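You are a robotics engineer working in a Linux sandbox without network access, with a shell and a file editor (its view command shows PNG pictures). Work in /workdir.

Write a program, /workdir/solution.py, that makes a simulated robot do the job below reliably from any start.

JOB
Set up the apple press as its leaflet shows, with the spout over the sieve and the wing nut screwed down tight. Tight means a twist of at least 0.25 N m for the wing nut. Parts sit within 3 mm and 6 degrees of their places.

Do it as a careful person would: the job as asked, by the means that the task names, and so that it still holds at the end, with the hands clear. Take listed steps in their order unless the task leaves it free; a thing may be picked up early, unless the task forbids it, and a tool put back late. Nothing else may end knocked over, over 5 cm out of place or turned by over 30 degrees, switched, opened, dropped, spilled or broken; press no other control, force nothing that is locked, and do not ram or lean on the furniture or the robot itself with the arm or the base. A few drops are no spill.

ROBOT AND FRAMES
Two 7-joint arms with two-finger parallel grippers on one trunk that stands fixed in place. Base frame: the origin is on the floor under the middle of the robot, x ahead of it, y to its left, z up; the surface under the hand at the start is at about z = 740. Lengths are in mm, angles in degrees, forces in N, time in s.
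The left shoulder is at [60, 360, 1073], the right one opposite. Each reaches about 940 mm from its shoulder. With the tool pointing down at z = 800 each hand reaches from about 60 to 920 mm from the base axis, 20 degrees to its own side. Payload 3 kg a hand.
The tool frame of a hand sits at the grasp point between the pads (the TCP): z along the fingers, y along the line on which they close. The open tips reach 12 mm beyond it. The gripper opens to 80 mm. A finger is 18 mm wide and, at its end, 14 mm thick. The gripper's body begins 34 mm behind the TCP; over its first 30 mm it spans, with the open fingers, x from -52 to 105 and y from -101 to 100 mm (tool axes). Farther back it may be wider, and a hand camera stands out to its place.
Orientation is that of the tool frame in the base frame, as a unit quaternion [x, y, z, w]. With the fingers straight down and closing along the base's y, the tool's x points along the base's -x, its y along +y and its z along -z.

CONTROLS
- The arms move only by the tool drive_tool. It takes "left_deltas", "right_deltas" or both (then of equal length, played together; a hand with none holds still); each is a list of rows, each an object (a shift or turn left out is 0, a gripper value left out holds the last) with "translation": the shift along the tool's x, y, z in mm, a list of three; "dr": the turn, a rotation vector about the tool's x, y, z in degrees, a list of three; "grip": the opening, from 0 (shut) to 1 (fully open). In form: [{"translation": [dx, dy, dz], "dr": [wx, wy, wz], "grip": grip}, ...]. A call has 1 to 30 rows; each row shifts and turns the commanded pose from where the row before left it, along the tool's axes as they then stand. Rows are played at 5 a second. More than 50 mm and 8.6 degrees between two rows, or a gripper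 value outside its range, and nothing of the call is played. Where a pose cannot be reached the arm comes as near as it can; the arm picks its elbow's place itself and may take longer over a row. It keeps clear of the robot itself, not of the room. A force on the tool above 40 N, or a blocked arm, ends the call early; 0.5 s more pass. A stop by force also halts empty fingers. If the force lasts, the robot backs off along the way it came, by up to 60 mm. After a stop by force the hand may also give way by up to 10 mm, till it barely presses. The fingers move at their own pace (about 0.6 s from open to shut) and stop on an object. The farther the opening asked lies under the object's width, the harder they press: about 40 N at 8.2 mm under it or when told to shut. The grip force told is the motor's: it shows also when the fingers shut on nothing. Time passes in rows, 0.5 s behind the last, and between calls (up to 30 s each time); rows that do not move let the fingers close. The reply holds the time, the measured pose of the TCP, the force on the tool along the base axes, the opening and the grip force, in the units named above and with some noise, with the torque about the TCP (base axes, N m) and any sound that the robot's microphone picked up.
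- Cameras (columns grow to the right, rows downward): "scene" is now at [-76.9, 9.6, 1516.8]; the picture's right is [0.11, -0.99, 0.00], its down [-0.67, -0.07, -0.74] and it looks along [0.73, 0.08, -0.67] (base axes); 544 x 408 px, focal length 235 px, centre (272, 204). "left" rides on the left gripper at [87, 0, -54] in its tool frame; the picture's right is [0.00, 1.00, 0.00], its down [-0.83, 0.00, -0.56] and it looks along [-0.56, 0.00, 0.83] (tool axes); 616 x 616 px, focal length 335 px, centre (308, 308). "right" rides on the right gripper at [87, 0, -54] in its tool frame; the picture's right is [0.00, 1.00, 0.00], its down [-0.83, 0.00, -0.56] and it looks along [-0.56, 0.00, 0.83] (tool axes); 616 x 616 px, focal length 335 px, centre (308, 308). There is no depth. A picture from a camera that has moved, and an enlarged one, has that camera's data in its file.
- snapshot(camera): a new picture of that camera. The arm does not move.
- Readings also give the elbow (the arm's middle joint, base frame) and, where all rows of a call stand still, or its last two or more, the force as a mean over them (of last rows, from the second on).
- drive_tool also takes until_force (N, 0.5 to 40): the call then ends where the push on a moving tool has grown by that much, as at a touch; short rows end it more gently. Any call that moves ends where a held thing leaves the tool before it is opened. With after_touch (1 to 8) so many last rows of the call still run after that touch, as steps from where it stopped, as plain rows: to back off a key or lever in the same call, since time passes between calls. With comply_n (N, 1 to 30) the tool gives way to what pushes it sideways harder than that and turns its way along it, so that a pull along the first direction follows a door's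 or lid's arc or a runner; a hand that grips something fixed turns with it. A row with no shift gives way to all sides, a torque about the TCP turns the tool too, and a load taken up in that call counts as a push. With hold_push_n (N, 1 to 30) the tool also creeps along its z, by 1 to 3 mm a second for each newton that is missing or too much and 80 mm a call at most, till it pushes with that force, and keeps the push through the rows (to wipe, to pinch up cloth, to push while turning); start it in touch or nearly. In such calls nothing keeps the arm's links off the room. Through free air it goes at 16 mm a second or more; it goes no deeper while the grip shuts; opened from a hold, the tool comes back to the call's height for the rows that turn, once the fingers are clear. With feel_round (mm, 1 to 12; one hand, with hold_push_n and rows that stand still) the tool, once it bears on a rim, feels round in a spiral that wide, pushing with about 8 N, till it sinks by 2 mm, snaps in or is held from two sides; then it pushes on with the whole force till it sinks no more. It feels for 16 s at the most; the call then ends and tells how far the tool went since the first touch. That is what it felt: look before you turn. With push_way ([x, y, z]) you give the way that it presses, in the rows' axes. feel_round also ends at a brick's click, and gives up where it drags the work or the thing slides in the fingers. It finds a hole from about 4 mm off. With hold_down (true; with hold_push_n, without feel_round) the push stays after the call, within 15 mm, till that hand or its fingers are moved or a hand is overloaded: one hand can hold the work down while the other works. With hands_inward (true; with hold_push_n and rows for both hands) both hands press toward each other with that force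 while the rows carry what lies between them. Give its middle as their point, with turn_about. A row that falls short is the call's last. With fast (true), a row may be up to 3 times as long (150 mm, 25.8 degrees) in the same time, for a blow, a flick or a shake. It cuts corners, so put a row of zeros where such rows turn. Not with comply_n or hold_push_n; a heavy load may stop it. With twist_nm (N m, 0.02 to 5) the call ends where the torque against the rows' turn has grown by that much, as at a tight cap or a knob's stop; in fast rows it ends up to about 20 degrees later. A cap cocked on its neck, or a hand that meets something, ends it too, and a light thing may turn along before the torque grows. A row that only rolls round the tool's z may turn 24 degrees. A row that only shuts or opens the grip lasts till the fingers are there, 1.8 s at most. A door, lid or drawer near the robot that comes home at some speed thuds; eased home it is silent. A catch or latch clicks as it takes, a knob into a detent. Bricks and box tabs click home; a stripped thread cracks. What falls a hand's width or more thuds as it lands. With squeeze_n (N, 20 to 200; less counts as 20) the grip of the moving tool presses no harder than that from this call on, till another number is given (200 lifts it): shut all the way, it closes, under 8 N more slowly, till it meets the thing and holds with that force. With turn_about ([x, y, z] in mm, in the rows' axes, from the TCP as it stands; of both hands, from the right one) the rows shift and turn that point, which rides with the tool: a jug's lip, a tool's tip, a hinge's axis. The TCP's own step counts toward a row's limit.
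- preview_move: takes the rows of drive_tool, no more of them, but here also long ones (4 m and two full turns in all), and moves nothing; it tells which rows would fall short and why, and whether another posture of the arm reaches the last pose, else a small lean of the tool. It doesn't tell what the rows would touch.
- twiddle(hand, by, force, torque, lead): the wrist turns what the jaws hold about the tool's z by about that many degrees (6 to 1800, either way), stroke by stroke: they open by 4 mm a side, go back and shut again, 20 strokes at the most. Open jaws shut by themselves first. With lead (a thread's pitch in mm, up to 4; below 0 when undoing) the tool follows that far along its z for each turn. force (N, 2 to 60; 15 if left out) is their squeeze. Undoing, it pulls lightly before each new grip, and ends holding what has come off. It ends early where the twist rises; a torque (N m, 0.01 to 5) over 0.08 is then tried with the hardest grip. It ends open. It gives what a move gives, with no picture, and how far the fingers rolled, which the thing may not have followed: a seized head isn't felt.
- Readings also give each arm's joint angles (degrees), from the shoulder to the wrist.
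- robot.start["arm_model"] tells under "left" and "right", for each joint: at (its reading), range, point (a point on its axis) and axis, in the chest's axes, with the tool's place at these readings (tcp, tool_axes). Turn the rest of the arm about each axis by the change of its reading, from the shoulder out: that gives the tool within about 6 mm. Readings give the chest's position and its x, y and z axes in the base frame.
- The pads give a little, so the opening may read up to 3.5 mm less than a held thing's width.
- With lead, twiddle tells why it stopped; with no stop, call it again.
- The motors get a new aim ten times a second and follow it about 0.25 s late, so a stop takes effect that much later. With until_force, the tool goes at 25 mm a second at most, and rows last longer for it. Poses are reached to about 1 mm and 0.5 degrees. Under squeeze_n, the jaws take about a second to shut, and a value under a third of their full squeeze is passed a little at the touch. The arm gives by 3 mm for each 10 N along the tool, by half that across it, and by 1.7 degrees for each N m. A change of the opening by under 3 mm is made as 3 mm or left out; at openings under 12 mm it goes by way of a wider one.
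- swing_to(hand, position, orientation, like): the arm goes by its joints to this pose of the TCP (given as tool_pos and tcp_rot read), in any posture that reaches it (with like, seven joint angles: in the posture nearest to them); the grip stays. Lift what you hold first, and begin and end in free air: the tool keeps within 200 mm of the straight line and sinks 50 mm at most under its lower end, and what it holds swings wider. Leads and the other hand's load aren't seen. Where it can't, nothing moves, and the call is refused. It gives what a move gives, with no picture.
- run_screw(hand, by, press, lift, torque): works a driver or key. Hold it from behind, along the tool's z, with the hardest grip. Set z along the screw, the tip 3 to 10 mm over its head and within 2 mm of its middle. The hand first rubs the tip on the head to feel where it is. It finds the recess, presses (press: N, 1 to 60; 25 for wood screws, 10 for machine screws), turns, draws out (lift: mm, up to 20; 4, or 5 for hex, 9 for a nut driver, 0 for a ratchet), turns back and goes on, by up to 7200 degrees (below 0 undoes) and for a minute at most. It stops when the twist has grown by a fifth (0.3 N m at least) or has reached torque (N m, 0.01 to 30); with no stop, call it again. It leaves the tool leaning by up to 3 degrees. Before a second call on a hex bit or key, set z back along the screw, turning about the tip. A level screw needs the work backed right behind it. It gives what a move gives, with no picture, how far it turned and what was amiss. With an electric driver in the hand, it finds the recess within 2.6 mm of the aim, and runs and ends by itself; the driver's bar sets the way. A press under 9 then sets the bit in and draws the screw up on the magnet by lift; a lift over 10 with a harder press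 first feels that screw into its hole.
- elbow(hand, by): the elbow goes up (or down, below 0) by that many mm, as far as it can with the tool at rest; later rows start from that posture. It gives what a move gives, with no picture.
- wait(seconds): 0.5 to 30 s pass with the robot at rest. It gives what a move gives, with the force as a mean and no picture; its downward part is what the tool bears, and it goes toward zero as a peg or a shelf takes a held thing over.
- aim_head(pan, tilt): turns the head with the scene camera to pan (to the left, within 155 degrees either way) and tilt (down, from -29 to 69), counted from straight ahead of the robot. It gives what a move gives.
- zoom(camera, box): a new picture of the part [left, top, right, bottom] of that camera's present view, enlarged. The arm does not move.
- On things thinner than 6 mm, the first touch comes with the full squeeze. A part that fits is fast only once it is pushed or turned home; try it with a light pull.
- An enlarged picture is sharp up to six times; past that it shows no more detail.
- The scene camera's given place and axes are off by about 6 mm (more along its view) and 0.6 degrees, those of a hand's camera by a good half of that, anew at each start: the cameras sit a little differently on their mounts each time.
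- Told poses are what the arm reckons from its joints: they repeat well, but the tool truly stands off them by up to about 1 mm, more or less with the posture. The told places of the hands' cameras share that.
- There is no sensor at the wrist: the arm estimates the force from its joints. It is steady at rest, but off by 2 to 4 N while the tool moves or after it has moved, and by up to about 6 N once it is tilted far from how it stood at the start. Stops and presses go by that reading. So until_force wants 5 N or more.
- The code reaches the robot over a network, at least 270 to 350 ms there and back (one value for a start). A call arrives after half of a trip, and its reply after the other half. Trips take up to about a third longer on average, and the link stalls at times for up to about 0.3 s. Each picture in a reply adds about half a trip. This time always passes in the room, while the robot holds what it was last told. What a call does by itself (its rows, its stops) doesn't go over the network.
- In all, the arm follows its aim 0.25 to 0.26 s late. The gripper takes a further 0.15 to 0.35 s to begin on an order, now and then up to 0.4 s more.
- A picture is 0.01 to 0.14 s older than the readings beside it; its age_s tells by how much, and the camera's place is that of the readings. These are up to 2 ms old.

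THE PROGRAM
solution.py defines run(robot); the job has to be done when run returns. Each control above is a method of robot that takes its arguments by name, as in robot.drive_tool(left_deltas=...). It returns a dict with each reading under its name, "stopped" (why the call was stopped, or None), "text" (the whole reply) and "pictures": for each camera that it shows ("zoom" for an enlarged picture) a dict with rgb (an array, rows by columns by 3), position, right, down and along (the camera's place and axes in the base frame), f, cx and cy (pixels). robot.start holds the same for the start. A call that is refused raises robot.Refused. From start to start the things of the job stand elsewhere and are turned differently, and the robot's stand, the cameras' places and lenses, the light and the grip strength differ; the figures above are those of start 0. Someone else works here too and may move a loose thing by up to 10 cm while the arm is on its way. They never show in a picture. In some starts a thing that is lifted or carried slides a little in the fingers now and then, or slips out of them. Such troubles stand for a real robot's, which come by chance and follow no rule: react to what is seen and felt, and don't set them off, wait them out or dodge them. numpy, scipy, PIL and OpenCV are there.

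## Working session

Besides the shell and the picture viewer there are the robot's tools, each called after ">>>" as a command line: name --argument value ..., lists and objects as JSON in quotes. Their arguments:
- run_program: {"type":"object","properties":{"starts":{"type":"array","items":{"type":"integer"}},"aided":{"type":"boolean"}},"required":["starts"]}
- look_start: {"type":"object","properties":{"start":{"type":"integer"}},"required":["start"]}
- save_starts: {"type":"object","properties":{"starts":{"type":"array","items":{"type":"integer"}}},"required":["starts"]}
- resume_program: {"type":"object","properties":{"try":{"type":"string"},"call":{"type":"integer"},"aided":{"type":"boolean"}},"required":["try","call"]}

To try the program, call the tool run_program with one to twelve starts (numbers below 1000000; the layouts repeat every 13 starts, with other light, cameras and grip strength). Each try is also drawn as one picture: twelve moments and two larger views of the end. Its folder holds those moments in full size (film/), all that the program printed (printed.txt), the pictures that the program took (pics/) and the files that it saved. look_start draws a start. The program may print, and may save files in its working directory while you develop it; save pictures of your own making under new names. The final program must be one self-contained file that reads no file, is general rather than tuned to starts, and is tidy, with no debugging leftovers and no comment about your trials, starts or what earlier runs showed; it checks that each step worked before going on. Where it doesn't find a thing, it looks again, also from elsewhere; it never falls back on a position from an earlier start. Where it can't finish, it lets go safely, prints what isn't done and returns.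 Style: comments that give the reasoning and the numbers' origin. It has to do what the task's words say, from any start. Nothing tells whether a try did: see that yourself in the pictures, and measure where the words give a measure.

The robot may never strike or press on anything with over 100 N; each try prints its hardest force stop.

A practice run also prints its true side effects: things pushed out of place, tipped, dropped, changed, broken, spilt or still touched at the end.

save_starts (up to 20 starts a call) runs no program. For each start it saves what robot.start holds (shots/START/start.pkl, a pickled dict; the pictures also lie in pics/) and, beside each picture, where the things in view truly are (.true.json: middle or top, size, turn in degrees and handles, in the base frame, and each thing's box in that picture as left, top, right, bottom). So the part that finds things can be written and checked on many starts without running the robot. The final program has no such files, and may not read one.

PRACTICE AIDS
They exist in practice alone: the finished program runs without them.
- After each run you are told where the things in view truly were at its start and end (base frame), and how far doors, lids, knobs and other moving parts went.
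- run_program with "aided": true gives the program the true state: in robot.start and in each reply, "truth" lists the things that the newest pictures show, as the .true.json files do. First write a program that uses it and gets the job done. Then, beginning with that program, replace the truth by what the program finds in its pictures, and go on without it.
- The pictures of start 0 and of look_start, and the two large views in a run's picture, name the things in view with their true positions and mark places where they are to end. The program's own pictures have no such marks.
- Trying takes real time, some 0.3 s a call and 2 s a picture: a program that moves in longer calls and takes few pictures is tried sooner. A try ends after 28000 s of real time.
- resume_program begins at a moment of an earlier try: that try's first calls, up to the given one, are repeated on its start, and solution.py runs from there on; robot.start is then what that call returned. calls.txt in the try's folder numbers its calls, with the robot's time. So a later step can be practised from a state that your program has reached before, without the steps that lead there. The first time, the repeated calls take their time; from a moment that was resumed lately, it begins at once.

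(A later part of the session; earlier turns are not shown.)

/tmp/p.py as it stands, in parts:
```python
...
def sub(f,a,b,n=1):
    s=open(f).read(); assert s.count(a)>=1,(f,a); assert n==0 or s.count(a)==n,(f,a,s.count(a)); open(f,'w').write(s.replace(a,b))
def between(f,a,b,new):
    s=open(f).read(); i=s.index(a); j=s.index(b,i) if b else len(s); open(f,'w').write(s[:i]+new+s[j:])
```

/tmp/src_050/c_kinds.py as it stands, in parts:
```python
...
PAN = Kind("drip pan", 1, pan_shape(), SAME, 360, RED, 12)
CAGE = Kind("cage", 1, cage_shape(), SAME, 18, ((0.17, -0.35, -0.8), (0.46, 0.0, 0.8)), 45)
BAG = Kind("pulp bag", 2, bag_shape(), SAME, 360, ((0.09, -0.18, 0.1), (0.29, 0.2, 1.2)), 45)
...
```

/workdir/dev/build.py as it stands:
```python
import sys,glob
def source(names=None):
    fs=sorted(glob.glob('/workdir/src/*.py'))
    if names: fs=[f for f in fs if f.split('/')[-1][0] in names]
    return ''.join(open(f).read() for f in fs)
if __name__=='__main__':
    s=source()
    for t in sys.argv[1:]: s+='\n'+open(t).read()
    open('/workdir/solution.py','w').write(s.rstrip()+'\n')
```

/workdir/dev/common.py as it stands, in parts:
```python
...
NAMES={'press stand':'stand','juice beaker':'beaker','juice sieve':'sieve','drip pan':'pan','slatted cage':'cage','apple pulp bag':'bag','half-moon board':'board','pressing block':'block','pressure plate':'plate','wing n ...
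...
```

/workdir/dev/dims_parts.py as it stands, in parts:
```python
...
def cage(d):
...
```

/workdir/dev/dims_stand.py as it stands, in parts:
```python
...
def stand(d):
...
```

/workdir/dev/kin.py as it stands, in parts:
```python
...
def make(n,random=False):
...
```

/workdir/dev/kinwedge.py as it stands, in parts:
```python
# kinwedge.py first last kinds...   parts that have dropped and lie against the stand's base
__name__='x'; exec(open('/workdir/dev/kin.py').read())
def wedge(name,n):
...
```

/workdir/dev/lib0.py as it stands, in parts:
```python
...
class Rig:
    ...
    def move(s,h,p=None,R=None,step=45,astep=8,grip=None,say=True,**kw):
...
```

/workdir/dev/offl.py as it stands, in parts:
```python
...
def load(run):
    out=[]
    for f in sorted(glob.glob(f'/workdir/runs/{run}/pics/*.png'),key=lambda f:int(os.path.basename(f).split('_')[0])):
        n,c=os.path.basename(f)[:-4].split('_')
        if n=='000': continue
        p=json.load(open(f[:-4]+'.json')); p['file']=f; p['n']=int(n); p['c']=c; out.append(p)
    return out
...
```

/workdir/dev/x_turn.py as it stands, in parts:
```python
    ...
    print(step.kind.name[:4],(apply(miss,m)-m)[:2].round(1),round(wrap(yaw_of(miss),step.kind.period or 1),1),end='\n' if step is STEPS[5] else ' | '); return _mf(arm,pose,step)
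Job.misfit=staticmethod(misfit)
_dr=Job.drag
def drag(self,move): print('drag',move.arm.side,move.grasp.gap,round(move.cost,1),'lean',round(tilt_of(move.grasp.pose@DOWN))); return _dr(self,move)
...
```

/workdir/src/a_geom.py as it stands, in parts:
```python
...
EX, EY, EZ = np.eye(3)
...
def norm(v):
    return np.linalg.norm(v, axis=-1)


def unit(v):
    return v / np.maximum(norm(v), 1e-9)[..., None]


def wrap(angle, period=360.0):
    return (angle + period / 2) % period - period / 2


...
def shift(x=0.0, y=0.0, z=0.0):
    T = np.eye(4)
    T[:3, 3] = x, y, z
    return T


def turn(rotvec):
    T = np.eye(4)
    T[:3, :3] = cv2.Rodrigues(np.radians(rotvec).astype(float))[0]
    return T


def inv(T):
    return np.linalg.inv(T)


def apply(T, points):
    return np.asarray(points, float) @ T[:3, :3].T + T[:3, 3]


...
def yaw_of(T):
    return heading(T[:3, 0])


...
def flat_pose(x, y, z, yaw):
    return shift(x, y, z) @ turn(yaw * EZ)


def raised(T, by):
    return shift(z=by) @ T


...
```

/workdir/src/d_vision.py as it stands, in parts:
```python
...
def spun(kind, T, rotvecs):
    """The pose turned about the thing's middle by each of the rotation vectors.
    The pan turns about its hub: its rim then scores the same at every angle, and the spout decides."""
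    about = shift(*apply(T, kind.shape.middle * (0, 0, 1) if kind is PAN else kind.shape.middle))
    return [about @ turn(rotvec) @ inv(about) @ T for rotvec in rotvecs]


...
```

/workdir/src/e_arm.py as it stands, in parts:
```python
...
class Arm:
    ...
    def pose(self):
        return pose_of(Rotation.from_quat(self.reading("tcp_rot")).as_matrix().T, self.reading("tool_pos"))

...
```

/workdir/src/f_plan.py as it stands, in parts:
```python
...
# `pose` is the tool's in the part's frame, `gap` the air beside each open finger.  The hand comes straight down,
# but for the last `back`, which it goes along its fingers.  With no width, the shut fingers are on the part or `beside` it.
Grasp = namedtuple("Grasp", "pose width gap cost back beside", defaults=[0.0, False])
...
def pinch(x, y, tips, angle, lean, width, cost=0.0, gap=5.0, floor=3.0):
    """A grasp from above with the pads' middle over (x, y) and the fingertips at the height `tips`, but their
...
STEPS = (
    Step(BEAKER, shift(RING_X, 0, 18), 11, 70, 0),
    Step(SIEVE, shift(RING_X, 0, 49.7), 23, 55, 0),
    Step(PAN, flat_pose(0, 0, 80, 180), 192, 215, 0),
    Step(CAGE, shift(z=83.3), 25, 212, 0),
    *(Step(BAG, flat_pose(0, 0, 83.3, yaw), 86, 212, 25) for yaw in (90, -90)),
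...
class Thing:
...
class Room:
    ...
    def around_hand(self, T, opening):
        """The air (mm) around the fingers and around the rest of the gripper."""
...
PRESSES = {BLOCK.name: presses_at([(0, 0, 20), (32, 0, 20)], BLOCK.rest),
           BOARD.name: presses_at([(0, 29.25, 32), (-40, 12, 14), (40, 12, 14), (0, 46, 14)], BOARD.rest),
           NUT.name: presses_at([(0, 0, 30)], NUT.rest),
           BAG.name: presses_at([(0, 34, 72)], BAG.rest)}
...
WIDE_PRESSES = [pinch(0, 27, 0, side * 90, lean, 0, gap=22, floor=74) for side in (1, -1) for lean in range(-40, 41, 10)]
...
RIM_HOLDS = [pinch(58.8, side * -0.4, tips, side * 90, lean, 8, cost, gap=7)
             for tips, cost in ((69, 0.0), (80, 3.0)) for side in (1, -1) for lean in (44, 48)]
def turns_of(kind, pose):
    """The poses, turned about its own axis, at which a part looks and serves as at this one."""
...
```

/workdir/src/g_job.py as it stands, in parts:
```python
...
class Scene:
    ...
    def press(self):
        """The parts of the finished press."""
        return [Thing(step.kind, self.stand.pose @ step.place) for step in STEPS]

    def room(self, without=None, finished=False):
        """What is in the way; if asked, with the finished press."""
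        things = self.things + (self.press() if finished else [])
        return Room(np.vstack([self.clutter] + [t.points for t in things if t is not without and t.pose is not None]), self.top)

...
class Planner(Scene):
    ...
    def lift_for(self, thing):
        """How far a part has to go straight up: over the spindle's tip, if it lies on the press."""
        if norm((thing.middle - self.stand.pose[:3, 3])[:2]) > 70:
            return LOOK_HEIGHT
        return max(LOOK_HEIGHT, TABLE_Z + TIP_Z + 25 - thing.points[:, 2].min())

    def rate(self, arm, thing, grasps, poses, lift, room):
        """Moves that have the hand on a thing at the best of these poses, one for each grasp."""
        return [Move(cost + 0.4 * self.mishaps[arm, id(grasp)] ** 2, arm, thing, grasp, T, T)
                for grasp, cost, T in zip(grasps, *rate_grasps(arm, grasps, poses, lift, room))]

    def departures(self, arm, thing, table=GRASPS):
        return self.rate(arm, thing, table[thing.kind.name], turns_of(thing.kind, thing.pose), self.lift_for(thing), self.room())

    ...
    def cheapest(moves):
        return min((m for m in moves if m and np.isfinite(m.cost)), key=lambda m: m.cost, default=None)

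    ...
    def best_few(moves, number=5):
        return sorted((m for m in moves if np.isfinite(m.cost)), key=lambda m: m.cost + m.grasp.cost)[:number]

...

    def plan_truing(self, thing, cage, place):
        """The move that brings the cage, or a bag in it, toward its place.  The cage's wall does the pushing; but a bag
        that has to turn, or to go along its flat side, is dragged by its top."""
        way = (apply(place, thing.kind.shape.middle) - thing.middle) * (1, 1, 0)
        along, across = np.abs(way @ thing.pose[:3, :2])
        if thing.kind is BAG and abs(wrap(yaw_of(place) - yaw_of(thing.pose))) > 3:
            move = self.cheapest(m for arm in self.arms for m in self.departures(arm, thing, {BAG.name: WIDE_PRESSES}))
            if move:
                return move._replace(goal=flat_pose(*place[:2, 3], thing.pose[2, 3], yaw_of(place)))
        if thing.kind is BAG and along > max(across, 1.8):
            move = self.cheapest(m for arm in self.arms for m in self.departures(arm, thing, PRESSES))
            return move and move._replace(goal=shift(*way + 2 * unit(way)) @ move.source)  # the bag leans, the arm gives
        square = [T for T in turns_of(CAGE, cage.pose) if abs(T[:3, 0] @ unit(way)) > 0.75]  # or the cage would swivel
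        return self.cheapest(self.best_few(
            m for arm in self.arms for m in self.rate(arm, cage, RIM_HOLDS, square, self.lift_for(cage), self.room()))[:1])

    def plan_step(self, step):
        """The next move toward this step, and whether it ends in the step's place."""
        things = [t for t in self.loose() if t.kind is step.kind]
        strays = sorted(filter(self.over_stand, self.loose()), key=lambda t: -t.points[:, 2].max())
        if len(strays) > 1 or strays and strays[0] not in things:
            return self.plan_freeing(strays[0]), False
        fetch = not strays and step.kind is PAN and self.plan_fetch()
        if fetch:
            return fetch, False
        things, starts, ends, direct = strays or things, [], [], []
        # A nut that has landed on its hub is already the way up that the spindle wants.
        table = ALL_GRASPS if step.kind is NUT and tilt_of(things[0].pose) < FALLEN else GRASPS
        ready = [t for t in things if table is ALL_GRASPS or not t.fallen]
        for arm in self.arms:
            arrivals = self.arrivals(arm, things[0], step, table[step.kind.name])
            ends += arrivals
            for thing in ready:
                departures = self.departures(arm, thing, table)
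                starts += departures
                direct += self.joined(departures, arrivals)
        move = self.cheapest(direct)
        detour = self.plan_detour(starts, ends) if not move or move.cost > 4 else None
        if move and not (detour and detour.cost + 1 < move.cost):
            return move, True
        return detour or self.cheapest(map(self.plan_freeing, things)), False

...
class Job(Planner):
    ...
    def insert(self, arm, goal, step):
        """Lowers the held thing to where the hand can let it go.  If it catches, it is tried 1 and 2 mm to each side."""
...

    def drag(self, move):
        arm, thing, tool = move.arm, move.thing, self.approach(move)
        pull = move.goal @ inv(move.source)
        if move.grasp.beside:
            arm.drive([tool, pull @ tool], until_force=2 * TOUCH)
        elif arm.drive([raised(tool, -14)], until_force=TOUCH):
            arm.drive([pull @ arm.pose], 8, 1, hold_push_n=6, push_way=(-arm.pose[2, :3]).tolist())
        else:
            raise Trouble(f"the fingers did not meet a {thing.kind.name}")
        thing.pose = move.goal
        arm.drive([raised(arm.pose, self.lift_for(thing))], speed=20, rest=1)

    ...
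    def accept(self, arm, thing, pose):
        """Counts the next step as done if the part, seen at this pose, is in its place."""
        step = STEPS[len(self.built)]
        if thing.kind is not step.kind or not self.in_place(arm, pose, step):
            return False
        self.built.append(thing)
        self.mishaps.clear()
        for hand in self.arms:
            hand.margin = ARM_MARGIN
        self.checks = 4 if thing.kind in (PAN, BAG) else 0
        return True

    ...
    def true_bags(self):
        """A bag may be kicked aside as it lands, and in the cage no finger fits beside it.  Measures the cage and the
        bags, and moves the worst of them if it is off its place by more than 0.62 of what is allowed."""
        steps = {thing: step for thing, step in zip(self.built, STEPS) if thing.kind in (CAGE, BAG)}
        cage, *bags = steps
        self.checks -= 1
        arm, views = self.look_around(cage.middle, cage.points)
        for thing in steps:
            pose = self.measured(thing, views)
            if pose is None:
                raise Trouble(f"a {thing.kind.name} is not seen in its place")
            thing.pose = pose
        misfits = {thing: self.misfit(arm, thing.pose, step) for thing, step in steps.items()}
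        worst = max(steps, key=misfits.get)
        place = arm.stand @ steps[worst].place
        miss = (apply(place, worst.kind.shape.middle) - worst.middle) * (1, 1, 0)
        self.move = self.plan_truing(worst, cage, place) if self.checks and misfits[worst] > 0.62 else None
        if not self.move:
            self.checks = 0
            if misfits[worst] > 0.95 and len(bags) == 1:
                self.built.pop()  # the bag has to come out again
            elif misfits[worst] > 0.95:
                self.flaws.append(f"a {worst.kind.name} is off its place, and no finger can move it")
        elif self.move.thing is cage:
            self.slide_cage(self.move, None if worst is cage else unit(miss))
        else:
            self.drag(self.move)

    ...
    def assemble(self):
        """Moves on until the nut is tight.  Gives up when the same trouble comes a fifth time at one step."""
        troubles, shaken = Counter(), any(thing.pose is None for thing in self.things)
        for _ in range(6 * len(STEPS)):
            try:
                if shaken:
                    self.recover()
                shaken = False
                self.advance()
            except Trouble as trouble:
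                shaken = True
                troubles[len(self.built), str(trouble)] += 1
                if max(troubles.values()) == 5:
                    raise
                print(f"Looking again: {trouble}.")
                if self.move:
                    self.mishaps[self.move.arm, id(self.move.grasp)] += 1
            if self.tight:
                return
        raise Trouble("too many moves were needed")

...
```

```bash
cd /workdir && cat runs/076_start139/printed.txt; sed -n 1,21p src/e_arm.py; cat dev/kin.py | head -60
```

```text
pulp [-4.9  1.3] 6.6
drag left 0 0.2 lean 44
slide [-0.66 -0.75  0.  ]
slide [-0.46 -0.89  0.  ]
# ======================================================================================
# The arms.
# ======================================================================================
DOWN = pose_of([-EX, EY, -EZ])  # the tool with its fingers straight down, closing along y
CAMERA = pose_of([EY, (-0.8269, 0, -0.5624), (-0.5624, 0, 0.8269)], (86.6, 0, -53.5))  # as told, in the tool's frame
FULL_OPENING = 80.0
ARM_MARGIN = 10.0  # of air around the balls that stand for the arm, which are on the generous side


def hand_boxes(opening):
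    """The gripper as boxes (low and high corner) in the tool's frame: the task's figures, refined by pictures."""
    boxes = [((-19, -101, -50), (19, 101, -34)), ((-25, -101, -75), (25, 101, -50)),  # the body, wider farther back
             ((-31, -101, -108), (31, 101, -75)), ((-53, -17, -87), (-18, 17, -46)),  # and the box on its side
             ((74, -14, -86), (110, 14, -49)), ((18, -7, -86), (74, 7, -56))]  # the camera and its stalk
    for sign in (1, -1):  # each finger: its end, and the root that slants outward
        for half_width, inner, outer, z0, z1 in ((8.75, 0, 14, -6, 12), (10.5, 1, 20, -20, -6), (10.5, 1, 26, -34, -20)):
            y0, y1 = sorted((sign * (opening / 2 + inner), sign * (opening / 2 + outer)))
            boxes.append(((-half_width, y0, z0), (half_width, y1, z1)))
    return np.array(boxes, float)


# kinematic dry run of the planner: kin.py first last [random]
exec(open('/workdir/dev/common.py').read())
clutter=lambda *a:JOB[0].clutter
JOB=[None]
class Mock:
    class Refused(Exception): pass
    def __init__(s,start): s.start=start; s.job=None; s.rows=0
    def arm(s,k): return [a for a in s.job.arms if a.side+'_deltas' in k][0]
    def drive_tool(s,**k):
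        a=s.arm(k); T=a.pose; q7=a.reading('joint angles')[6]; o=a.opening; P=[]
        for r in k[a.side+'_deltas']:
            T=T@shift(*r.get('translation',(0,0,0)))@turn(np.array(r.get('dr',(0,0,0)),float)); P.append(T); o=r['grip']*80 if 'grip' in r else o; s.rows+=1
        if o==0 and s.job.move: o=s.job.move.grasp.width
        q,st=a.chain.postures(np.array(P)); q[:,6]=np.unwrap(np.r_[q7,q[:,6]],period=360)[1:]
        stop='touch' if s.job.move and not s.job.move.grasp.width and 'until_force' in k and len(P)==1 else None
        return {a.side+'_tool_pos':T[:3,3],a.side+'_tcp_rot':Rotation.from_matrix(T[:3,:3]).as_quat(),a.side+'_opening':o,a.side+'_joint angles':q[-1],'stopped':stop}
Arm.raise_elbow=Arm.regain_posture=lambda s:None
def locate(kind,T,*a,**k): return T,1.0
class Dry(Job):
    def look(s,arm): return None
    def measure_grip(s,*a): return True
    def measured(s,thing,views): return thing.pose if not s.checks or s.checks<4 or thing.kind is not BAG else thing.pose
    def look_around(s,*a): return s.arms[0],[]
    def true_bags(s): s.checks=0
    def search(s,thing):
        if lean_of(thing.kind,thing.pose)>1:
            m=thing.middle; T=righted(thing.kind,toppled(thing.kind,thing.pose)); s.out.append(f'->{lean_of(thing.kind,T):.0f}')
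            if lean_of(thing.kind,T)<4: T=flat_pose(0,0,0,yaw_of(T@inv(thing.kind.rest)))@thing.kind.rest
            thing.pose=s.landings(thing.kind,T,[m[:2]])[0]
        return s.arms[0]
    def inspect(s): pass
    def check_stand(s,a): pass
    def overview(s): return []
    def still_there(s,*a): return True
    def screw(s): s.tight=True
    def plan(s,step):
        t=time.time(); m,final=super().plan(step); t=time.time()-t
        if len(s.out)>14: raise KeyboardInterrupt
        if any(v>7 for v in s.mishaps.values()): s.out.append('noroute%d'%sum(v>7 for v in s.mishaps.values()))
        if m and (not final or m.cost>4): s.out.append(f"{'' if final else 'aside-' if m.grasp.width else 'drag-'}{m.thing.kind.name.split()[-1]}@{len(s.built)}:{m.arm.side[0]}{m.cost:.1f}/{m.grasp.cost:.1f}"+(f"({t:.0f}s)" if t>6 else ''))
        return m,final
def make(n,random=False):
    f=SURVEYS[n%13]; truth,log,start=pickle.load(open(f,'rb')); robot=Mock(start); job=Dry(robot); robot.job=JOB[0]=job; job.out=[]
    job.top,job.clutter=pickle.load(open(f[:-4]+'_clutter.pkl','rb'))
    tp=true_poses(truth); job.things=[Thing(KINDS[k],T) for k,T in sorted(tp,key=lambda e:e[0]!='stand')]; job.stand=job.things[0]
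    job.layout=int(f.split('start')[1].split('/')[0])%13
    for a in job.arms: a.stand=job.stand.pose; a.drive([a.home])
    if random:
        rng=np.random.default_rng(n); inside=ndimage.distance_transform_edt(np.pad(job.top,1))[1:-1,1:-1]*CELL
        for t in job.things[1:]*2:
            tree=cKDTree(job.room(t).points[:,:2]); c=t.middle; old=t.pose
            for _ in range(60):
                t.pose=shift(*c[:2]+rng.uniform(-130,130,2))@turn(rng.uniform(0,360)*EZ)@shift(*-c[:2])@old; p=t.points[::7,:2]
                ij=np.clip(((p-(AREA[0][0],AREA[1][0]))/CELL).astype(int),0,np.array(inside.shape)-1)
                far=780 if t.kind in(BEAKER,SIEVE,PLATE) else 900
                if tree.query(p)[0].min()>28 and inside[tuple(ij.T)].min()>15 and min(norm((t.middle-a.shoulder)[:2]) for a in job.arms)<far and t.middle[0]>490: break
            else: t.pose=old
    return job
if __name__=='__main__':
    import builtins
```

```bash
cd /workdir && sed -n '130,$p' dev/x_log.py; grep -n "==\|misfit\|true\|verdict" runs/076_start139/log.txt | cut -c1-220; cat > dev/t_wide2.py <<'E'
src=open('/workdir/dev/kin.py').read().split("if __name__")[0]; exec(src)
for n in range(13):
    job=make(n); out=[]
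    P=job.press()[:6]; job.things=[job.stand]+P; job.built=P
    for bag in P[4:]:
        for arm in job.arms:
            ms=job.departures(arm,bag,{BAG.name:WIDE_PRESSES}); m=job.cheapest(ms)
            out.append(m and f'{arm.side[0]}{m.cost:.1f}/g{ms.index(m) if False else [x is m for x in ms].index(True)}')
    print(job.layout,round(yaw_of(job.stand.pose)),out,flush=True)
job=make(9); P=job.press()[:6]; job.things=[job.stand]+P; job.built=P; room=job.room()
for g in WIDE_PRESSES[:9]: print(g.pose[:3,2],[np.round(room.around_hand(raised(P[5].pose@g.pose,h),44),1) for h in (0,30,60,120)])
E
cd dev; OMP_NUM_THREADS=1 python3 t_wide2.py
```

```text
Job.see_nut=see_nut
_mf=Job.misfit
def _tu(s):
    pass
_tu0=Job.true_bags
def true_bags(self):
    def mf(arm,pose,step):
        r=_mf(arm,pose,step); miss=inv(arm.stand@step.place)@pose; m=step.kind.shape.middle; seen[step.kind.name+str(id(step)%97)]=f"{(apply(miss,m)-m).round(1)} {wrap(yaw_of(miss),step.kind.period):.1f} {r:.2f}"; return r
    seen={}; self.misfit=mf
    try: _tu0(self)
    finally: del self.misfit; log('!! trued',seen,'checks',self.checks)
Job.true_bags=true_bags
wrap_method('true_pan',lambda s,*a: log('== true_pan'))
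_tp0=Job.true_pan
def true_pan(self):
    pan=self.built[-1]; _tp0(self); log('!! pan after',round(wrap(yaw_of(pan.pose)-yaw_of(self.stand.pose)-180),1),'checks',self.checks)
Job.true_pan=true_pan
2:== take pulp bag left g42 cost=0.9 from [794.18 442.   740.  ] yaw 112 to [624.08  60.26 848.33] yaw -96 cpu=3
29:== put [624.08  60.26 823.33] -96.2
48:   verdict pulp bag True [-4.9  1.3  0.7] 6.6 0.5
50:== true_bags
68:== drag pulp bag left g224 cost=0.2 from [625.38  61.26 823.23] yaw -89 to [623.12  55.04 823.23] yaw -89 cpu=9
80:!! trued {'cage68': '[-0.1  0.1 -0.3] 0.2 0.12', 'pulp bag48': '[ 0.5  0.1 -0.1] 2.2 0.37', 'pulp bag67': '[-4.5  1.1 -0.2] 6.7 1.54'} checks 3
82:== true_bags
117:!! trued {'cage68': '[-0.1 -0.6 -0.2] -0.1 0.20', 'pulp bag48': '[-0.  0.  0.] 1.8 0.30', 'pulp bag67': '[-1.5  1.1 -0. ] 6.2 1.04'} checks 2
119:== true_bags
156:!! trued {'cage68': '[-0.4 -0.2 -0.3] -0.6 0.17', 'pulp bag48': '[-0.2  0.1 -0.1] 1.6 0.27', 'pulp bag67': '[-1.4  0.5 -0.1] 6.2 1.04'} checks 1
158:== true_bags
178:!! trued {'cage68': '[-0.5  1.1 -0.4] 1.9 0.42', 'pulp bag48': '[-0.2 -0.1 -0.2] 1.6 0.27', 'pulp bag67': '[-1.3  0.3 -0.2] 5.7 0.95'} checks 0
180:== done one [([594.0, 63.0, 873.0], -96.0), ([597.0, 63.0, 859.0], 86.0), ([652.0, 59.0, 859.0], -90.0)]
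0 1 ['l0.7/g0', 'r0.6/g0', None, None]
1 -6 [None, 'r1.3/g0', None, None]
3 180 ['l1.3/g0', None, None, 'r1.1/g0']
10 4 [None, 'r1.3/g0', None, None]
12 -176 [None, None, 'l1.4/g0', None]
2 -2 ['l1.5/g0', 'r1.6/g0', None, None]
7 -1 ['l1.9/g0', 'r1.1/g0', None, None]
9 -6 [None, 'r1.3/g0', None, None]
11 0 ['l0.7/g0', 'r0.5/g0', None, None]
5 -15 ['l0.7/g0', 'r1.0/g0', None, None]
4 0 ['l1.1/g0', 'r0.6/g0', None, None]
6 2 [None, 'r0.8/g0', None, None]
8 -1 ['l1.6/g0', 'r1.0/g0', None, None]
[ 0.   -0.64 -0.77] [array([ 2.2, 12. ]), array([20.6, 13.1]), array([20.7, 30.5]), array([29.8, 60. ])]
[ 0.   -0.5  -0.87] [array([2.1, 1.8]), array([20.7,  1.9]), array([21.3, 23.6]), array([28.8, 60. ])]
[ 0.   -0.34 -0.94] [array([2.3, 0. ]), array([21.3,  0. ]), array([21.5, 16.3]), array([27.3, 60. ])]
[ 0.   -0.17 -0.98] [array([2., 0.]), array([22.3,  0. ]), array([21.8,  8.8]), array([26.1, 60. ])]
[ 0.  0. -1.] [array([2., 0.]), array([22.4,  0. ]), array([22.4,  2. ]), array([25.3, 57.3])]
[-0.    0.17 -0.98] [array([2.6, 0. ]), array([19.7,  0. ]), array([20.,  0.]), array([26.3, 54.9])]
[-0.    0.34 -0.94] [array([2.5, 0. ]), array([17.6,  0. ]), array([18.1,  0. ]), array([27.4, 51. ])]
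[-0.    0.5  -0.87] [array([2., 0.]), array([17.2,  0. ]), array([17.,  0.]), array([28.8, 46.1])]
[-0.    0.64 -0.77] [array([2.2, 0. ]), array([17.,  0.]), array([17.,  0.]), array([29.8, 40.3])]
```

```bash
cd /workdir/src && python3 - <<'E'
import sys; sys.path.insert(0,'/workdir/dev')
from p import *
between('f_plan.py','# To turn a bag in the cage','# To slide the cage','''# To turn a bag in the cage, both fingertips are pressed on its top, as far apart as a chord at each angle allows.
WIDE_PRESSES = [pinch(*apply(turn(side * angle * EZ), (side * along, 29, 0))[:2], 0, way * 90 + side * angle, way * lean, 0,
                      (44 - opening) / 10, opening / 2, 74)
                for angle, along, opening in ((0, 0, 44), (25, 0, 44), (35, 4, 36), (45, 8, 28), (55, 11, 20))
                for side in (1, -1) for way in (1, -1) for lean in (-32, -40, -47)]
''')
E
cd ../dev; cat > t_wide2.py <<'E'
src=open('/workdir/dev/kin.py').read().split("if __name__")[0]; exec(src)
for g in WIDE_PRESSES[::3]:
    pts=apply(g.pose,[(x,s*(g.gap+e),12) for s in (1,-1) for e in (0,14) for x in (8.75,-8.75)]); pts=pts[pts[:,2]<75]
    print(g.gap,g.pose[:3,2],pts[:,:2].round(0).tolist(),norm(pts[:,:2]).round(0))
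for n in range(13):
    job=make(n); out=[]
    P=job.press()[:6]; job.things=[job.stand]+P; job.built=P
    for bag in P[4:]:
        for arm in job.arms:
            ms=job.departures(arm,bag,{BAG.name:WIDE_PRESSES}); m=(job.best_few(ms) or [None])[0]
            out.append(m and f'{arm.side[0]}{m.cost:.1f}/o{2*m.grasp.gap:.0f}/g{[x is m for x in ms].index(True)}')
    print(job.layout,round(yaw_of(job.stand.pose)),out,flush=True)
E
OMP_NUM_THREADS=1 python3 t_wide2.py
```

```text
22.0 [ 0.   -0.53 -0.85] [[22.0, 32.0], [36.0, 32.0], [-22.0, 32.0], [-36.0, 32.0]] [39. 48. 39. 48.]
22.0 [ 0.   -0.53 -0.85] [[-22.0, 32.0], [-36.0, 32.0], [22.0, 32.0], [36.0, 32.0]] [39. 48. 39. 48.]
22.0 [ 0.   -0.53 -0.85] [[22.0, 32.0], [36.0, 32.0], [-22.0, 32.0], [-36.0, 32.0]] [39. 48. 39. 48.]
22.0 [ 0.   -0.53 -0.85] [[-22.0, 32.0], [-36.0, 32.0], [22.0, 32.0], [36.0, 32.0]] [39. 48. 39. 48.]
22.0 [ 0.22 -0.48 -0.85] [[7.0, 38.0], [19.0, 44.0], [-33.0, 19.0], [-46.0, 13.0]] [39. 48. 39. 48.]
22.0 [ 0.22 -0.48 -0.85] [[-33.0, 19.0], [-46.0, 13.0], [7.0, 38.0], [19.0, 44.0]] [39. 48. 39. 48.]
22.0 [-0.22 -0.48 -0.85] [[33.0, 19.0], [46.0, 13.0], [-7.0, 38.0], [-19.0, 44.0]] [39. 48. 39. 48.]
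22.0 [-0.22 -0.48 -0.85] [[-7.0, 38.0], [-19.0, 44.0], [33.0, 19.0], [46.0, 13.0]] [39. 48. 39. 48.]
18.0 [ 0.3  -0.43 -0.85] [[-0.0, 39.0], [11.0, 47.0], [-30.0, 18.0], [-41.0, 10.0]] [39. 48. 35. 42.]
18.0 [ 0.3  -0.43 -0.85] [[-30.0, 18.0], [-41.0, 10.0], [-0.0, 39.0], [11.0, 47.0]] [35. 42. 39. 48.]
18.0 [-0.3  -0.43 -0.85] [[30.0, 18.0], [41.0, 10.0], [0.0, 39.0], [-11.0, 47.0]] [35. 42. 39. 48.]
18.0 [-0.3  -0.43 -0.85] [[0.0, 39.0], [-11.0, 47.0], [30.0, 18.0], [41.0, 10.0]] [39. 48. 35. 42.]
14.0 [ 0.37 -0.37 -0.85] [[-7.0, 38.0], [3.0, 48.0], [-27.0, 18.0], [-37.0, 8.0]] [39. 48. 32. 37.]
14.0 [ 0.37 -0.37 -0.85] [[-27.0, 18.0], [-37.0, 8.0], [-7.0, 38.0], [3.0, 48.0]] [32. 37. 39. 48.]
14.0 [-0.37 -0.37 -0.85] [[27.0, 18.0], [37.0, 8.0], [7.0, 38.0], [-3.0, 48.0]] [32. 37. 39. 48.]
14.0 [-0.37 -0.37 -0.85] [[7.0, 38.0], [-3.0, 48.0], [27.0, 18.0], [37.0, 8.0]] [39. 48. 32. 37.]
10.0 [ 0.43 -0.3  -0.85] [[-14.0, 35.0], [-6.0, 47.0], [-25.0, 19.0], [-33.0, 8.0]] [38. 47. 32. 34.]
10.0 [ 0.43 -0.3  -0.85] [[-25.0, 19.0], [-33.0, 8.0], [-14.0, 35.0], [-6.0, 47.0]] [32. 34. 38. 47.]
10.0 [-0.43 -0.3  -0.85] [[25.0, 19.0], [33.0, 8.0], [14.0, 35.0], [6.0, 47.0]] [32. 34. 38. 47.]
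10.0 [-0.43 -0.3  -0.85] [[14.0, 35.0], [6.0, 47.0], [25.0, 19.0], [33.0, 8.0]] [38. 47. 32. 34.]
0 1 ['l0.6/o44/g19', 'r0.4/o44/g13', 'l0.6/o20/g49', None]
1 -6 ['l1.2/o44/g19', 'r0.5/o44/g13', 'l0.7/o44/g13', 'r0.7/o36/g31']
3 180 ['l0.2/o44/g13', 'r0.5/o28/g43', 'l1.5/o44/g19', 'r0.5/o44/g13']
10 4 ['l1.0/o44/g19', 'r0.6/o44/g13', 'l0.3/o44/g13', 'r0.4/o28/g43']
12 -176 ['l0.4/o36/g25', 'r0.4/o36/g31', 'l0.6/o44/g19', 'r0.9/o44/g13']
2 -2 ['l0.8/o44/g19', 'r0.7/o44/g13', 'l0.9/o36/g25', 'r0.6/o36/g31']
7 -1 ['l0.9/o44/g19', 'r0.5/o44/g13', 'l0.7/o36/g25', 'r0.7/o28/g43']
9 -6 ['l1.0/o44/g19', 'r0.5/o44/g13', 'l0.7/o36/g25', 'r0.8/o36/g31']
11 0 ['l0.7/o44/g19', 'r0.3/o44/g13', 'l0.6/o20/g49', None]
5 -15 ['l0.5/o44/g19', 'r0.4/o44/g13', None, 'r0.5/o28/g43']
4 0 ['l0.7/o44/g19', 'r0.3/o44/g13', 'l0.4/o20/g49', None]
6 2 ['l1.1/o44/g19', 'r0.4/o44/g13', 'l0.4/o44/g13', 'r0.4/o20/g55']
8 -1 ['l0.8/o44/g19', 'r0.5/o44/g13', 'l0.4/o28/g37', 'r0.2/o20/g55']
```

```bash
cd /workdir && python3 - <<'E'
import sys; sys.path.insert(0,'/workdir/dev')
from p import *
sub('src/g_job.py','''            move = self.cheapest(m for arm in self.arms for m in self.departures(arm, thing, {BAG.name: WIDE_PRESSES}))
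            if move:
                return move._replace(''','''            for move in self.best_few(m for arm in self.arms for m in self.departures(arm, thing, {BAG.name: WIDE_PRESSES})):
                return move._replace(''')
sub('dev/x_turn.py','''Job.misfit=staticmethod(misfit)
''','''_log=log
def log(*a):
    _log(*a)
    if a[0]=='!! trued': print(*a[1].values(),sep=' | ')
''')
between('dev/x_turn.py','_mf=Job.misfit','_log=log','')
E
bash dev/mk.sh x_turn 070_start139 153
```

```text
(no output)
```

>>> resume_program --try "070_start139" --call 153 --aided true

```text
start 139: the program ran to its end; ended at 641 s after 91 calls; force stops 0; side effects: none; picture: runs/077_start139/film.png
truly, at the start (base frame, mm): press stand middle [594.0, 63.0, 873.0], turned -96.0 degrees; juice beaker middle [555.0, 371.0, 765.0], turned -180.0 degrees; juice sieve middle [481.0, 217.0, 753.0], turned 142.0 degrees; drip pan middle [694.0, 269.0, 751.0], turned -91.0 degrees; slatted cage middle [755.0, -123.0, 780.0], turned 84.0 degrees; apple pulp bag middle [637.0, 501.0, 776.0], turned 148.0 degrees; half-moon board middle [639.0, -340.0, 756.0], turned -87.0 degrees; apple pulp bag middle [769.0, 432.0, 776.0], turned 112.0 degrees; half-moon board middle [842.0, -260.0, 756.0], turned 34.0 degrees; pressing block middle [613.0, -239.0, 750.0], turned 153.0 degrees; pressing block middle [720.0, -459.0, 750.0], turned -155.0 degrees; pressing block middle [635.0, -110.0, 750.0], turned -84.0 degrees; pressing block middle [527.0, -148.0, 750.0], turned 156.0 degrees; pressure plate middle [554.0, -343.0, 750.0], turned -93.0 degrees; wing nut middle [530.0, 495.0, 755.0], turned -84.0 degrees
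truly, at the end (base frame, mm): press stand middle [594.0, 63.0, 873.0], turned -96.0 degrees; juice beaker middle [522.0, 72.0, 783.0], turned 174.0 degrees; juice sieve middle [522.0, 71.0, 803.0], turned 106.0 degrees; drip pan middle [612.0, 61.0, 831.0], turned -96.0 degrees; slatted cage middle [624.0, 60.0, 863.0], turned 102.0 degrees; apple pulp bag middle [596.0, 63.0, 859.0], turned 87.0 degrees; half-moon board middle [639.0, -340.0, 756.0], turned -87.0 degrees; apple pulp bag middle [652.0, 58.0, 859.0], turned -94.0 degrees; half-moon board middle [842.0, -260.0, 756.0], turned 34.0 degrees; pressing block middle [613.0, -239.0, 750.0], turned 153.0 degrees; pressing block middle [720.0, -459.0, 750.0], turned -155.0 degrees; pressing block middle [635.0, -110.0, 750.0], turned -84.0 degrees; pressing block middle [527.0, -148.0, 750.0], turned 156.0 degrees; pressure plate middle [554.0, -343.0, 750.0], turned -93.0 degrees; wing nut middle [530.0, 495.0, 755.0], turned -84.0 degrees
drag left 22.0 0.9 lean 40
[ 0.   0.1 -0.1] 0.2 0.06 | [0.2 0.8 0.1] 3.4 0.56 | [-3.4 -0.8  0. ] 7.0 1.16
drag left 18.0 0.4 lean 40
[-0.2  0.1 -0.3] 0.2 0.11 | [ 0.2  1.  -0. ] 3.4 0.57 | [-2.6 -0.1  0. ] 3.7 0.88
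drag left 0 0.2 lean 32
[ 0.1  0.1 -0.1] 0.2 0.06 | [0.2 0.7 0. ] 3.4 0.57 | [-2.2  0.8  0. ] 2.0 0.78
[-0.3 -0.  -0. ] 0.2 0.09 | [0.4 1.1 0.2] 3.5 0.58 | [-0.4 -0.1  0.2] 2.1 0.35
```

```bash
cd /workdir && python3 - <<'E'
import sys; sys.path.insert(0,'/workdir/dev')
from p import *
between('src/g_job.py','    def plan_truing','    def plan_step','''    def plan_truing(self, thing, cage, way, angle):
        """The move that shifts the cage, or a bag in it, this way, and turns a bag by this angle.  The cage's wall does
        the pushing; but a bag that has to turn, or to go along its flat side, is dragged by its top."""
        def best_hold(held, grasps, poses):
            return self.cheapest(self.best_few(
                m for arm in self.arms for m in self.rate(arm, held, grasps, poses, self.lift_for(held), self.room()))[:1])

        along, across = np.abs(way @ thing.pose[:3, :2])
        move = thing.kind is BAG and abs(angle) > 3 and best_hold(thing, WIDE_PRESSES, [thing.pose])
        if move:  # it slips under the fingertips, and follows about half of their motion
            return move._replace(goal=shift(*1.5 * way) @ spun(BAG, move.source, [1.7 * angle * EZ])[0])
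        if thing.kind is BAG and along > max(across, 1.8):
            move = best_hold(thing, PRESSES[BAG.name], [thing.pose])
            return move and move._replace(goal=shift(*way + 2 * unit(way)) @ move.source)  # the bag leans, the arm gives
        # The cage is taken in line with its way, or it would swivel.
        return best_hold(cage, RIM_HOLDS, [T for T in turns_of(CAGE, cage.pose) if abs(T[:3, 0] @ unit(way)) > 0.75])

''')
sub('src/g_job.py','''        self.move = self.plan_truing(worst, cage, place) if self.checks and misfits[worst] > 0.62 else None
''','''        angle = wrap(yaw_of(place) - yaw_of(worst.pose))
        self.move = self.plan_truing(worst, cage, miss, angle) if self.checks and misfits[worst] > 0.62 else None
''')
sub('src/g_job.py','self.checks = 4 if thing.kind in (PAN, BAG) else 0','self.checks = {PAN.name: 4, BAG.name: 7}.get(thing.kind.name, 0)')
sub('dev/x_turn.py','ANG=7','ANG=-8')
E
bash dev/mk.sh x_turn 070_start141 172
```

```text
(no output)
```

>>> resume_program --try "070_start141" --call 172 --aided true

```text
start 141: the program ran to its end; ended at 656 s after 73 calls; force stops 0; side effects: none; picture: runs/078_start141/film.png
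truly, at the start (base frame, mm): press stand middle [666.0, 89.0, 873.0], turned -90.0 degrees; juice beaker middle [525.0, 244.0, 765.0], turned 20.0 degrees; juice sieve middle [523.0, 375.0, 753.0], turned 129.0 degrees; drip pan middle [698.0, 300.0, 751.0], turned -82.0 degrees; slatted cage middle [706.0, -125.0, 780.0], turned -15.0 degrees; apple pulp bag middle [644.0, 474.0, 776.0], turned -91.0 degrees; half-moon board middle [647.0, -288.0, 756.0], turned -83.0 degrees; apple pulp bag middle [861.0, 468.0, 776.0], turned 163.0 degrees; half-moon board middle [730.0, -343.0, 756.0], turned 86.0 degrees; pressing block middle [513.0, -66.0, 750.0], turned -106.0 degrees; pressing block middle [503.0, -192.0, 750.0], turned -168.0 degrees; pressing block middle [460.0, -282.0, 750.0], turned 85.0 degrees; pressing block middle [578.0, -383.0, 750.0], turned -10.0 degrees; pressure plate middle [545.0, -278.0, 750.0], turned -151.0 degrees; wing nut middle [505.0, 486.0, 755.0], turned -101.0 degrees
truly, at the end (base frame, mm): press stand middle [666.0, 89.0, 873.0], turned -90.0 degrees; juice beaker middle [593.0, 90.0, 783.0], turned -11.0 degrees; juice sieve middle [594.0, 90.0, 803.0], turned 9.0 degrees; drip pan middle [683.0, 89.0, 831.0], turned -90.0 degrees; slatted cage middle [695.0, 89.0, 863.0], turned 36.0 degrees; apple pulp bag middle [667.0, 88.0, 859.0], turned 88.0 degrees; half-moon board middle [647.0, -288.0, 756.0], turned -83.0 degrees; apple pulp bag middle [722.0, 89.0, 859.0], turned -93.0 degrees; half-moon board middle [730.0, -343.0, 756.0], turned 86.0 degrees; pressing block middle [513.0, -66.0, 750.0], turned -106.0 degrees; pressing block middle [503.0, -192.0, 750.0], turned -168.0 degrees; pressing block middle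 [460.0, -282.0, 750.0], turned 85.0 degrees; pressing block middle [578.0, -383.0, 750.0], turned -10.0 degrees; pressure plate middle [545.0, -278.0, 750.0], turned -151.0 degrees; wing nut middle [505.0, 486.0, 755.0], turned -101.0 degrees; press leaflet middle [984.0, 102.0, 873.0], turned -85.0 degrees
drag left 0 0.4 lean 44
[-0.4 -0.5 -0.3] 0.0 0.24 | [-1.2  1.1 -0.2] -2.4 0.54 | [ 4.9  1.  -0.2] -8.1 1.66
drag left 10.0 2.2 lean 32
[-0.1 -0.2 -0.3] 0.0 0.11 | [-0.6  0.9 -0.1] -2.3 0.38 | [ 1.6  0.6 -0.2] -7.6 1.27
[-0.3 -0.2 -0.1] 0.1 0.12 | [-1.   1.1  0.1] -2.4 0.52 | [ 0.6 -0.8  0. ] -3.4 0.57
```

```bash
cd /workdir/dev && cat > t_end3.py <<'E'
from common import *
import os,re
from collections import defaultdict
PL={'beaker':[(0,-102.8)],'sieve':[(0,-102.8)],'pan':[(0,-11.3)],'cage':[(0,0)],'bag':[(0,27.3),(0,-27.3)],'board':[(0,27.35),(0,-27.35)],'block':[(0,23),(0,-23),(23,0),(-23,0)],'plate':[(0,0)],'nut':[(0,0)]}
E=defaultdict(list); MV=defaultdict(list)
for run in sorted(glob.glob('/workdir/runs/0[567]*')):
    if not os.path.exists(run+'/log.txt') or '== screw' not in open(run+'/log.txt').read() or int(run[14:17])<57: continue
    log=open(run+'/log.txt').read()
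    c=re.findall(r'calib \[.*?\] \[(.*?)\] (\S+)',log)
    if len(c)<2 or 'follow_stand' in log: continue
    yaw=float(c[-1][1])
    fs=sorted(glob.glob(run+'/fits/*_truth.pkl')); tr=[pickle.load(open(f,'rb')) for f in fs]
    st=[t for T in tr for t in T if NAMES.get(t['name'])=='stand'][-1]; nut=[t for T in tr for t in T if NAMES.get(t['name'])=='nut'][-1]
    S=flat_pose(*st['centre'],yaw-90)@shift(0,30); S[:2,3]=(S[:2,3]+nut['centre'][:2])/2
    hist=defaultdict(list)
    for f,T in zip(fs,tr):
        cur={}
        for t in T:
            n=NAMES.get(t['name'])
            if n in PL:
                p=apply(inv(S),t['centre'])[:2]; k=np.argmin(norm(np.array(PL[n])-p)); d=p-PL[n][k]
                zs={'board':[911]*2,'block':[957,957,937,937],'plate':[977],'bag':[859]*2,'cage':[863]}.get(n)
                if norm(d)<8 and (not zs or abs(t['centre'][2]-zs[k])<1.1): cur[n+str(k)]=d
        for k,d in cur.items(): hist[k].append((int(f[-14:-10]),d))
    for k,h in hist.items():
        E[k].append((norm(h[-1][1]),h[-1][1],run[14:]))
        if k[:5] in('board','block'):
            first=[d for n,d in h][min(1,len(h)-1)]; MV[k].append((norm(h[-1][1]-first),run[14:],[(n,d.round(1).tolist()) for i,(n,d) in enumerate(h) if i==0 or norm(d-h[i-1][1])>.5]))
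for k in sorted(E):
    a=[e[0] for e in E[k]]; D=np.array([e[1] for e in E[k]]); print(k,len(a),np.percentile(a,[50,90,97,100]).round(1),'mean',D.mean(0),'sd',D.std(0),max(E[k],key=lambda e:e[0])[2])
for k in sorted(MV):
    print(k,'moved',np.percentile([m[0] for m in MV[k]],[50,75,90,97,100]))
    if 'board' in k:
        for m in sorted(MV[k],key=lambda m:-m[0])[:4]: print('   ',m[1],m[2])
E
OMP_NUM_THREADS=1 python3 t_end3.py
```

```text
bag0 68 [1.  1.8 2.2 2.3] mean [-0.26 -0.07] sd [0.84 0.82] 057_start73
bag1 68 [1.1 1.8 2.2 2.5] mean [-0.21  0.02] sd [0.83 0.82] 070_start144
beaker0 68 [0.6 1.2 1.2 1.7] mean [-0.3  -0.13] sd [0.52 0.44] 060_start104
block0 68 [1.1 1.9 2.4 2.8] mean [0.21 0.24] sd [0.9  0.79] 057_start79
block1 68 [1.  1.6 2.1 3. ] mean [-0.15  0.26] sd [0.68 0.86] 057_start74
block2 68 [1.1 1.9 1.9 2. ] mean [-0.12  0.27] sd [0.87 0.81] 058_start87
block3 68 [1.1 1.9 2.4 2.7] mean [-0.02  0.55] sd [0.81 0.91] 065_start126
board0 68 [1.  1.5 1.8 2.1] mean [0.16 0.16] sd [0.75 0.73] 065_start126
board1 68 [0.9 1.7 2.  2.2] mean [0.18 0.04] sd [0.78 0.78] 060_start94
cage0 68 [1.  1.4 1.9 2. ] mean [-0.01  0.08] sd [0.62 0.75] 062_start111
nut0 68 [0.1 0.3 0.4 0.5] mean [-0.    0.02] sd [0.17 0.07] 062_start116
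pan0 68 [0.8 1.2 1.7 1.7] mean [-0.09 -0.1 ] sd [0.54 0.64] 065_start129
plate0 68 [1.  1.4 1.5 1.6] mean [ 0.15 -0.04] sd [0.79 0.72] 070_start144
sieve0 68 [1.  1.6 2.  2.7] mean [-0.22 -0.1 ] sd [0.78 0.76] 065_start129
block0 moved [0.   1.   1.41 2.24 2.24]
block1 moved [1.   1.   1.59 3.6  4.47]
block2 moved [0.   1.   1.3  2.24 3.  ]
block3 moved [1.   1.   2.   2.24 3.16]
board0 moved [0.   0.   1.   1.41 2.24]
    065_start128 [(241, [1.9, 1.7]), (247, [0.9, 1.7]), (254, [0.9, -0.3])]
    060_start102 [(285, [1.9, 0.7]), (302, [0.9, 0.7]), (497, [0.9, -0.3])]
    065_start125 [(221, [-0.5, 0.7]), (270, [-0.5, 1.6]), (430, [0.5, 1.7])]
    057_start79 [(277, [-1.1, 0.8]), (463, [-0.1, 0.9])]
board1 moved [0. 0. 1. 1. 1.]
    060_start99 [(261, [-1.2, 0.3]), (532, [-1.2, -0.7])]
    070_start144 [(417, [0.8, 0.4]), (747, [0.7, 1.4])]
    057_start79 [(192, [-1.3, 1.1]), (379, [-0.3, 1.3])]
    062_start113 [(206, [0.8, 0.4]), (420, [1.8, 0.5])]
```

```bash
cd /workdir && python3 - <<'E'
import sys; sys.path.insert(0,'/workdir/dev')
from p import *
sub('src/g_job.py','''        place = arm.stand @ steps[worst].place
        miss = (apply(place, worst.kind.shape.middle) - worst.middle) * (1, 1, 0)
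        angle = wrap(yaw_of(place) - yaw_of(worst.pose))
''','''        place = Thing(worst.kind, arm.stand @ steps[worst].place)
        miss, angle = (place.middle - worst.middle) * (1, 1, 0), wrap(yaw_of(place.pose) - yaw_of(worst.pose))
''')
sub('src/g_job.py','range(6 * len(STEPS))','range(7 * len(STEPS))')
sub('src/g_job.py','''    def drag(self, move):
''','''    def drag(self, move):
        """Slides a thing to the move's goal, with the fingers beside it or pressing on its top."""
''')
between('src/f_plan.py','# To turn a bag in the cage','# To slide the cage','''# To turn a bag in the cage, both fingertips are pressed on its top, along a chord 29 from the spindle.  An oblique
# chord lets the gripper's body lean past the spindle on the far side, but it is shorter and gives less leverage.
WIDE_PRESSES = [pinch(*apply(turn(side * angle * EZ), (side * along, 29, 0))[:2], 0, way * 90 + side * angle, -way * lean,
                      width=0, cost=(44 - opening) / 10, gap=opening / 2, floor=74)
                for angle, along, opening in ((0, 0, 44), (25, 0, 44), (35, 4, 36), (45, 8, 28), (55, 11, 20))
                for side in (1, -1) for way in (1, -1) for lean in (32, 40, 47)]
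''')
sub('src/f_plan.py','With no width, the shut fingers are on the part or `beside` it.','With no width, the fingertips are on the part or `beside` it.')
sub('dev/x_turn.py','ANG=-8','ANG=8')
E
grep -n "def true_bags" -A32 src/g_job.py; bash dev/mk.sh x_turn 070_start143 224
```

```text
813:    def true_bags(self):
814-        """A bag may be kicked aside as it lands, and in the cage no finger fits beside it.  Measures the cage and the
815-        bags, and moves the worst of them if it is off its place by more than 0.62 of what is allowed."""
816-        steps = {thing: step for thing, step in zip(self.built, STEPS) if thing.kind in (CAGE, BAG)}
817-        cage, *bags = steps
818-        self.checks -= 1
819-        arm, views = self.look_around(cage.middle, cage.points)
820-        for thing in steps:
821-            pose = self.measured(thing, views)
822-            if pose is None:
823-                raise Trouble(f"a {thing.kind.name} is not seen in its place")
824-            thing.pose = pose
825-        misfits = {thing: self.misfit(arm, thing.pose, step) for thing, step in steps.items()}
826-        worst = max(steps, key=misfits.get)
827-        place = Thing(worst.kind, arm.stand @ steps[worst].place)
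828-        miss, angle = (place.middle - worst.middle) * (1, 1, 0), wrap(yaw_of(place.pose) - yaw_of(worst.pose))
829-        self.move = self.plan_truing(worst, cage, miss, angle) if self.checks and misfits[worst] > 0.62 else None
830-        if not self.move:
831-            self.checks = 0
832-            if misfits[worst] > 0.95 and len(bags) == 1:
833-                self.built.pop()  # the bag has to come out again
834-            elif misfits[worst] > 0.95:
835-                self.flaws.append(f"a {worst.kind.name} is off its place, and no finger can move it")
836-        elif self.move.thing is cage:
837-            self.slide_cage(self.move, None if worst is cage else unit(miss))
838-        else:
839-            self.drag(self.move)
840-
841-    def slide_cage(self, move, way):
842-        """Takes the cage by its wall, slides it this way against a bag by all its play, and brings it to the middle."""
843-        arm, cage = move.arm, move.thing
844-        self.close_on(move, look=False)
845-        centred = shift(*(arm.stand - cage.pose)[:2, 3]) @ cage.pose
```

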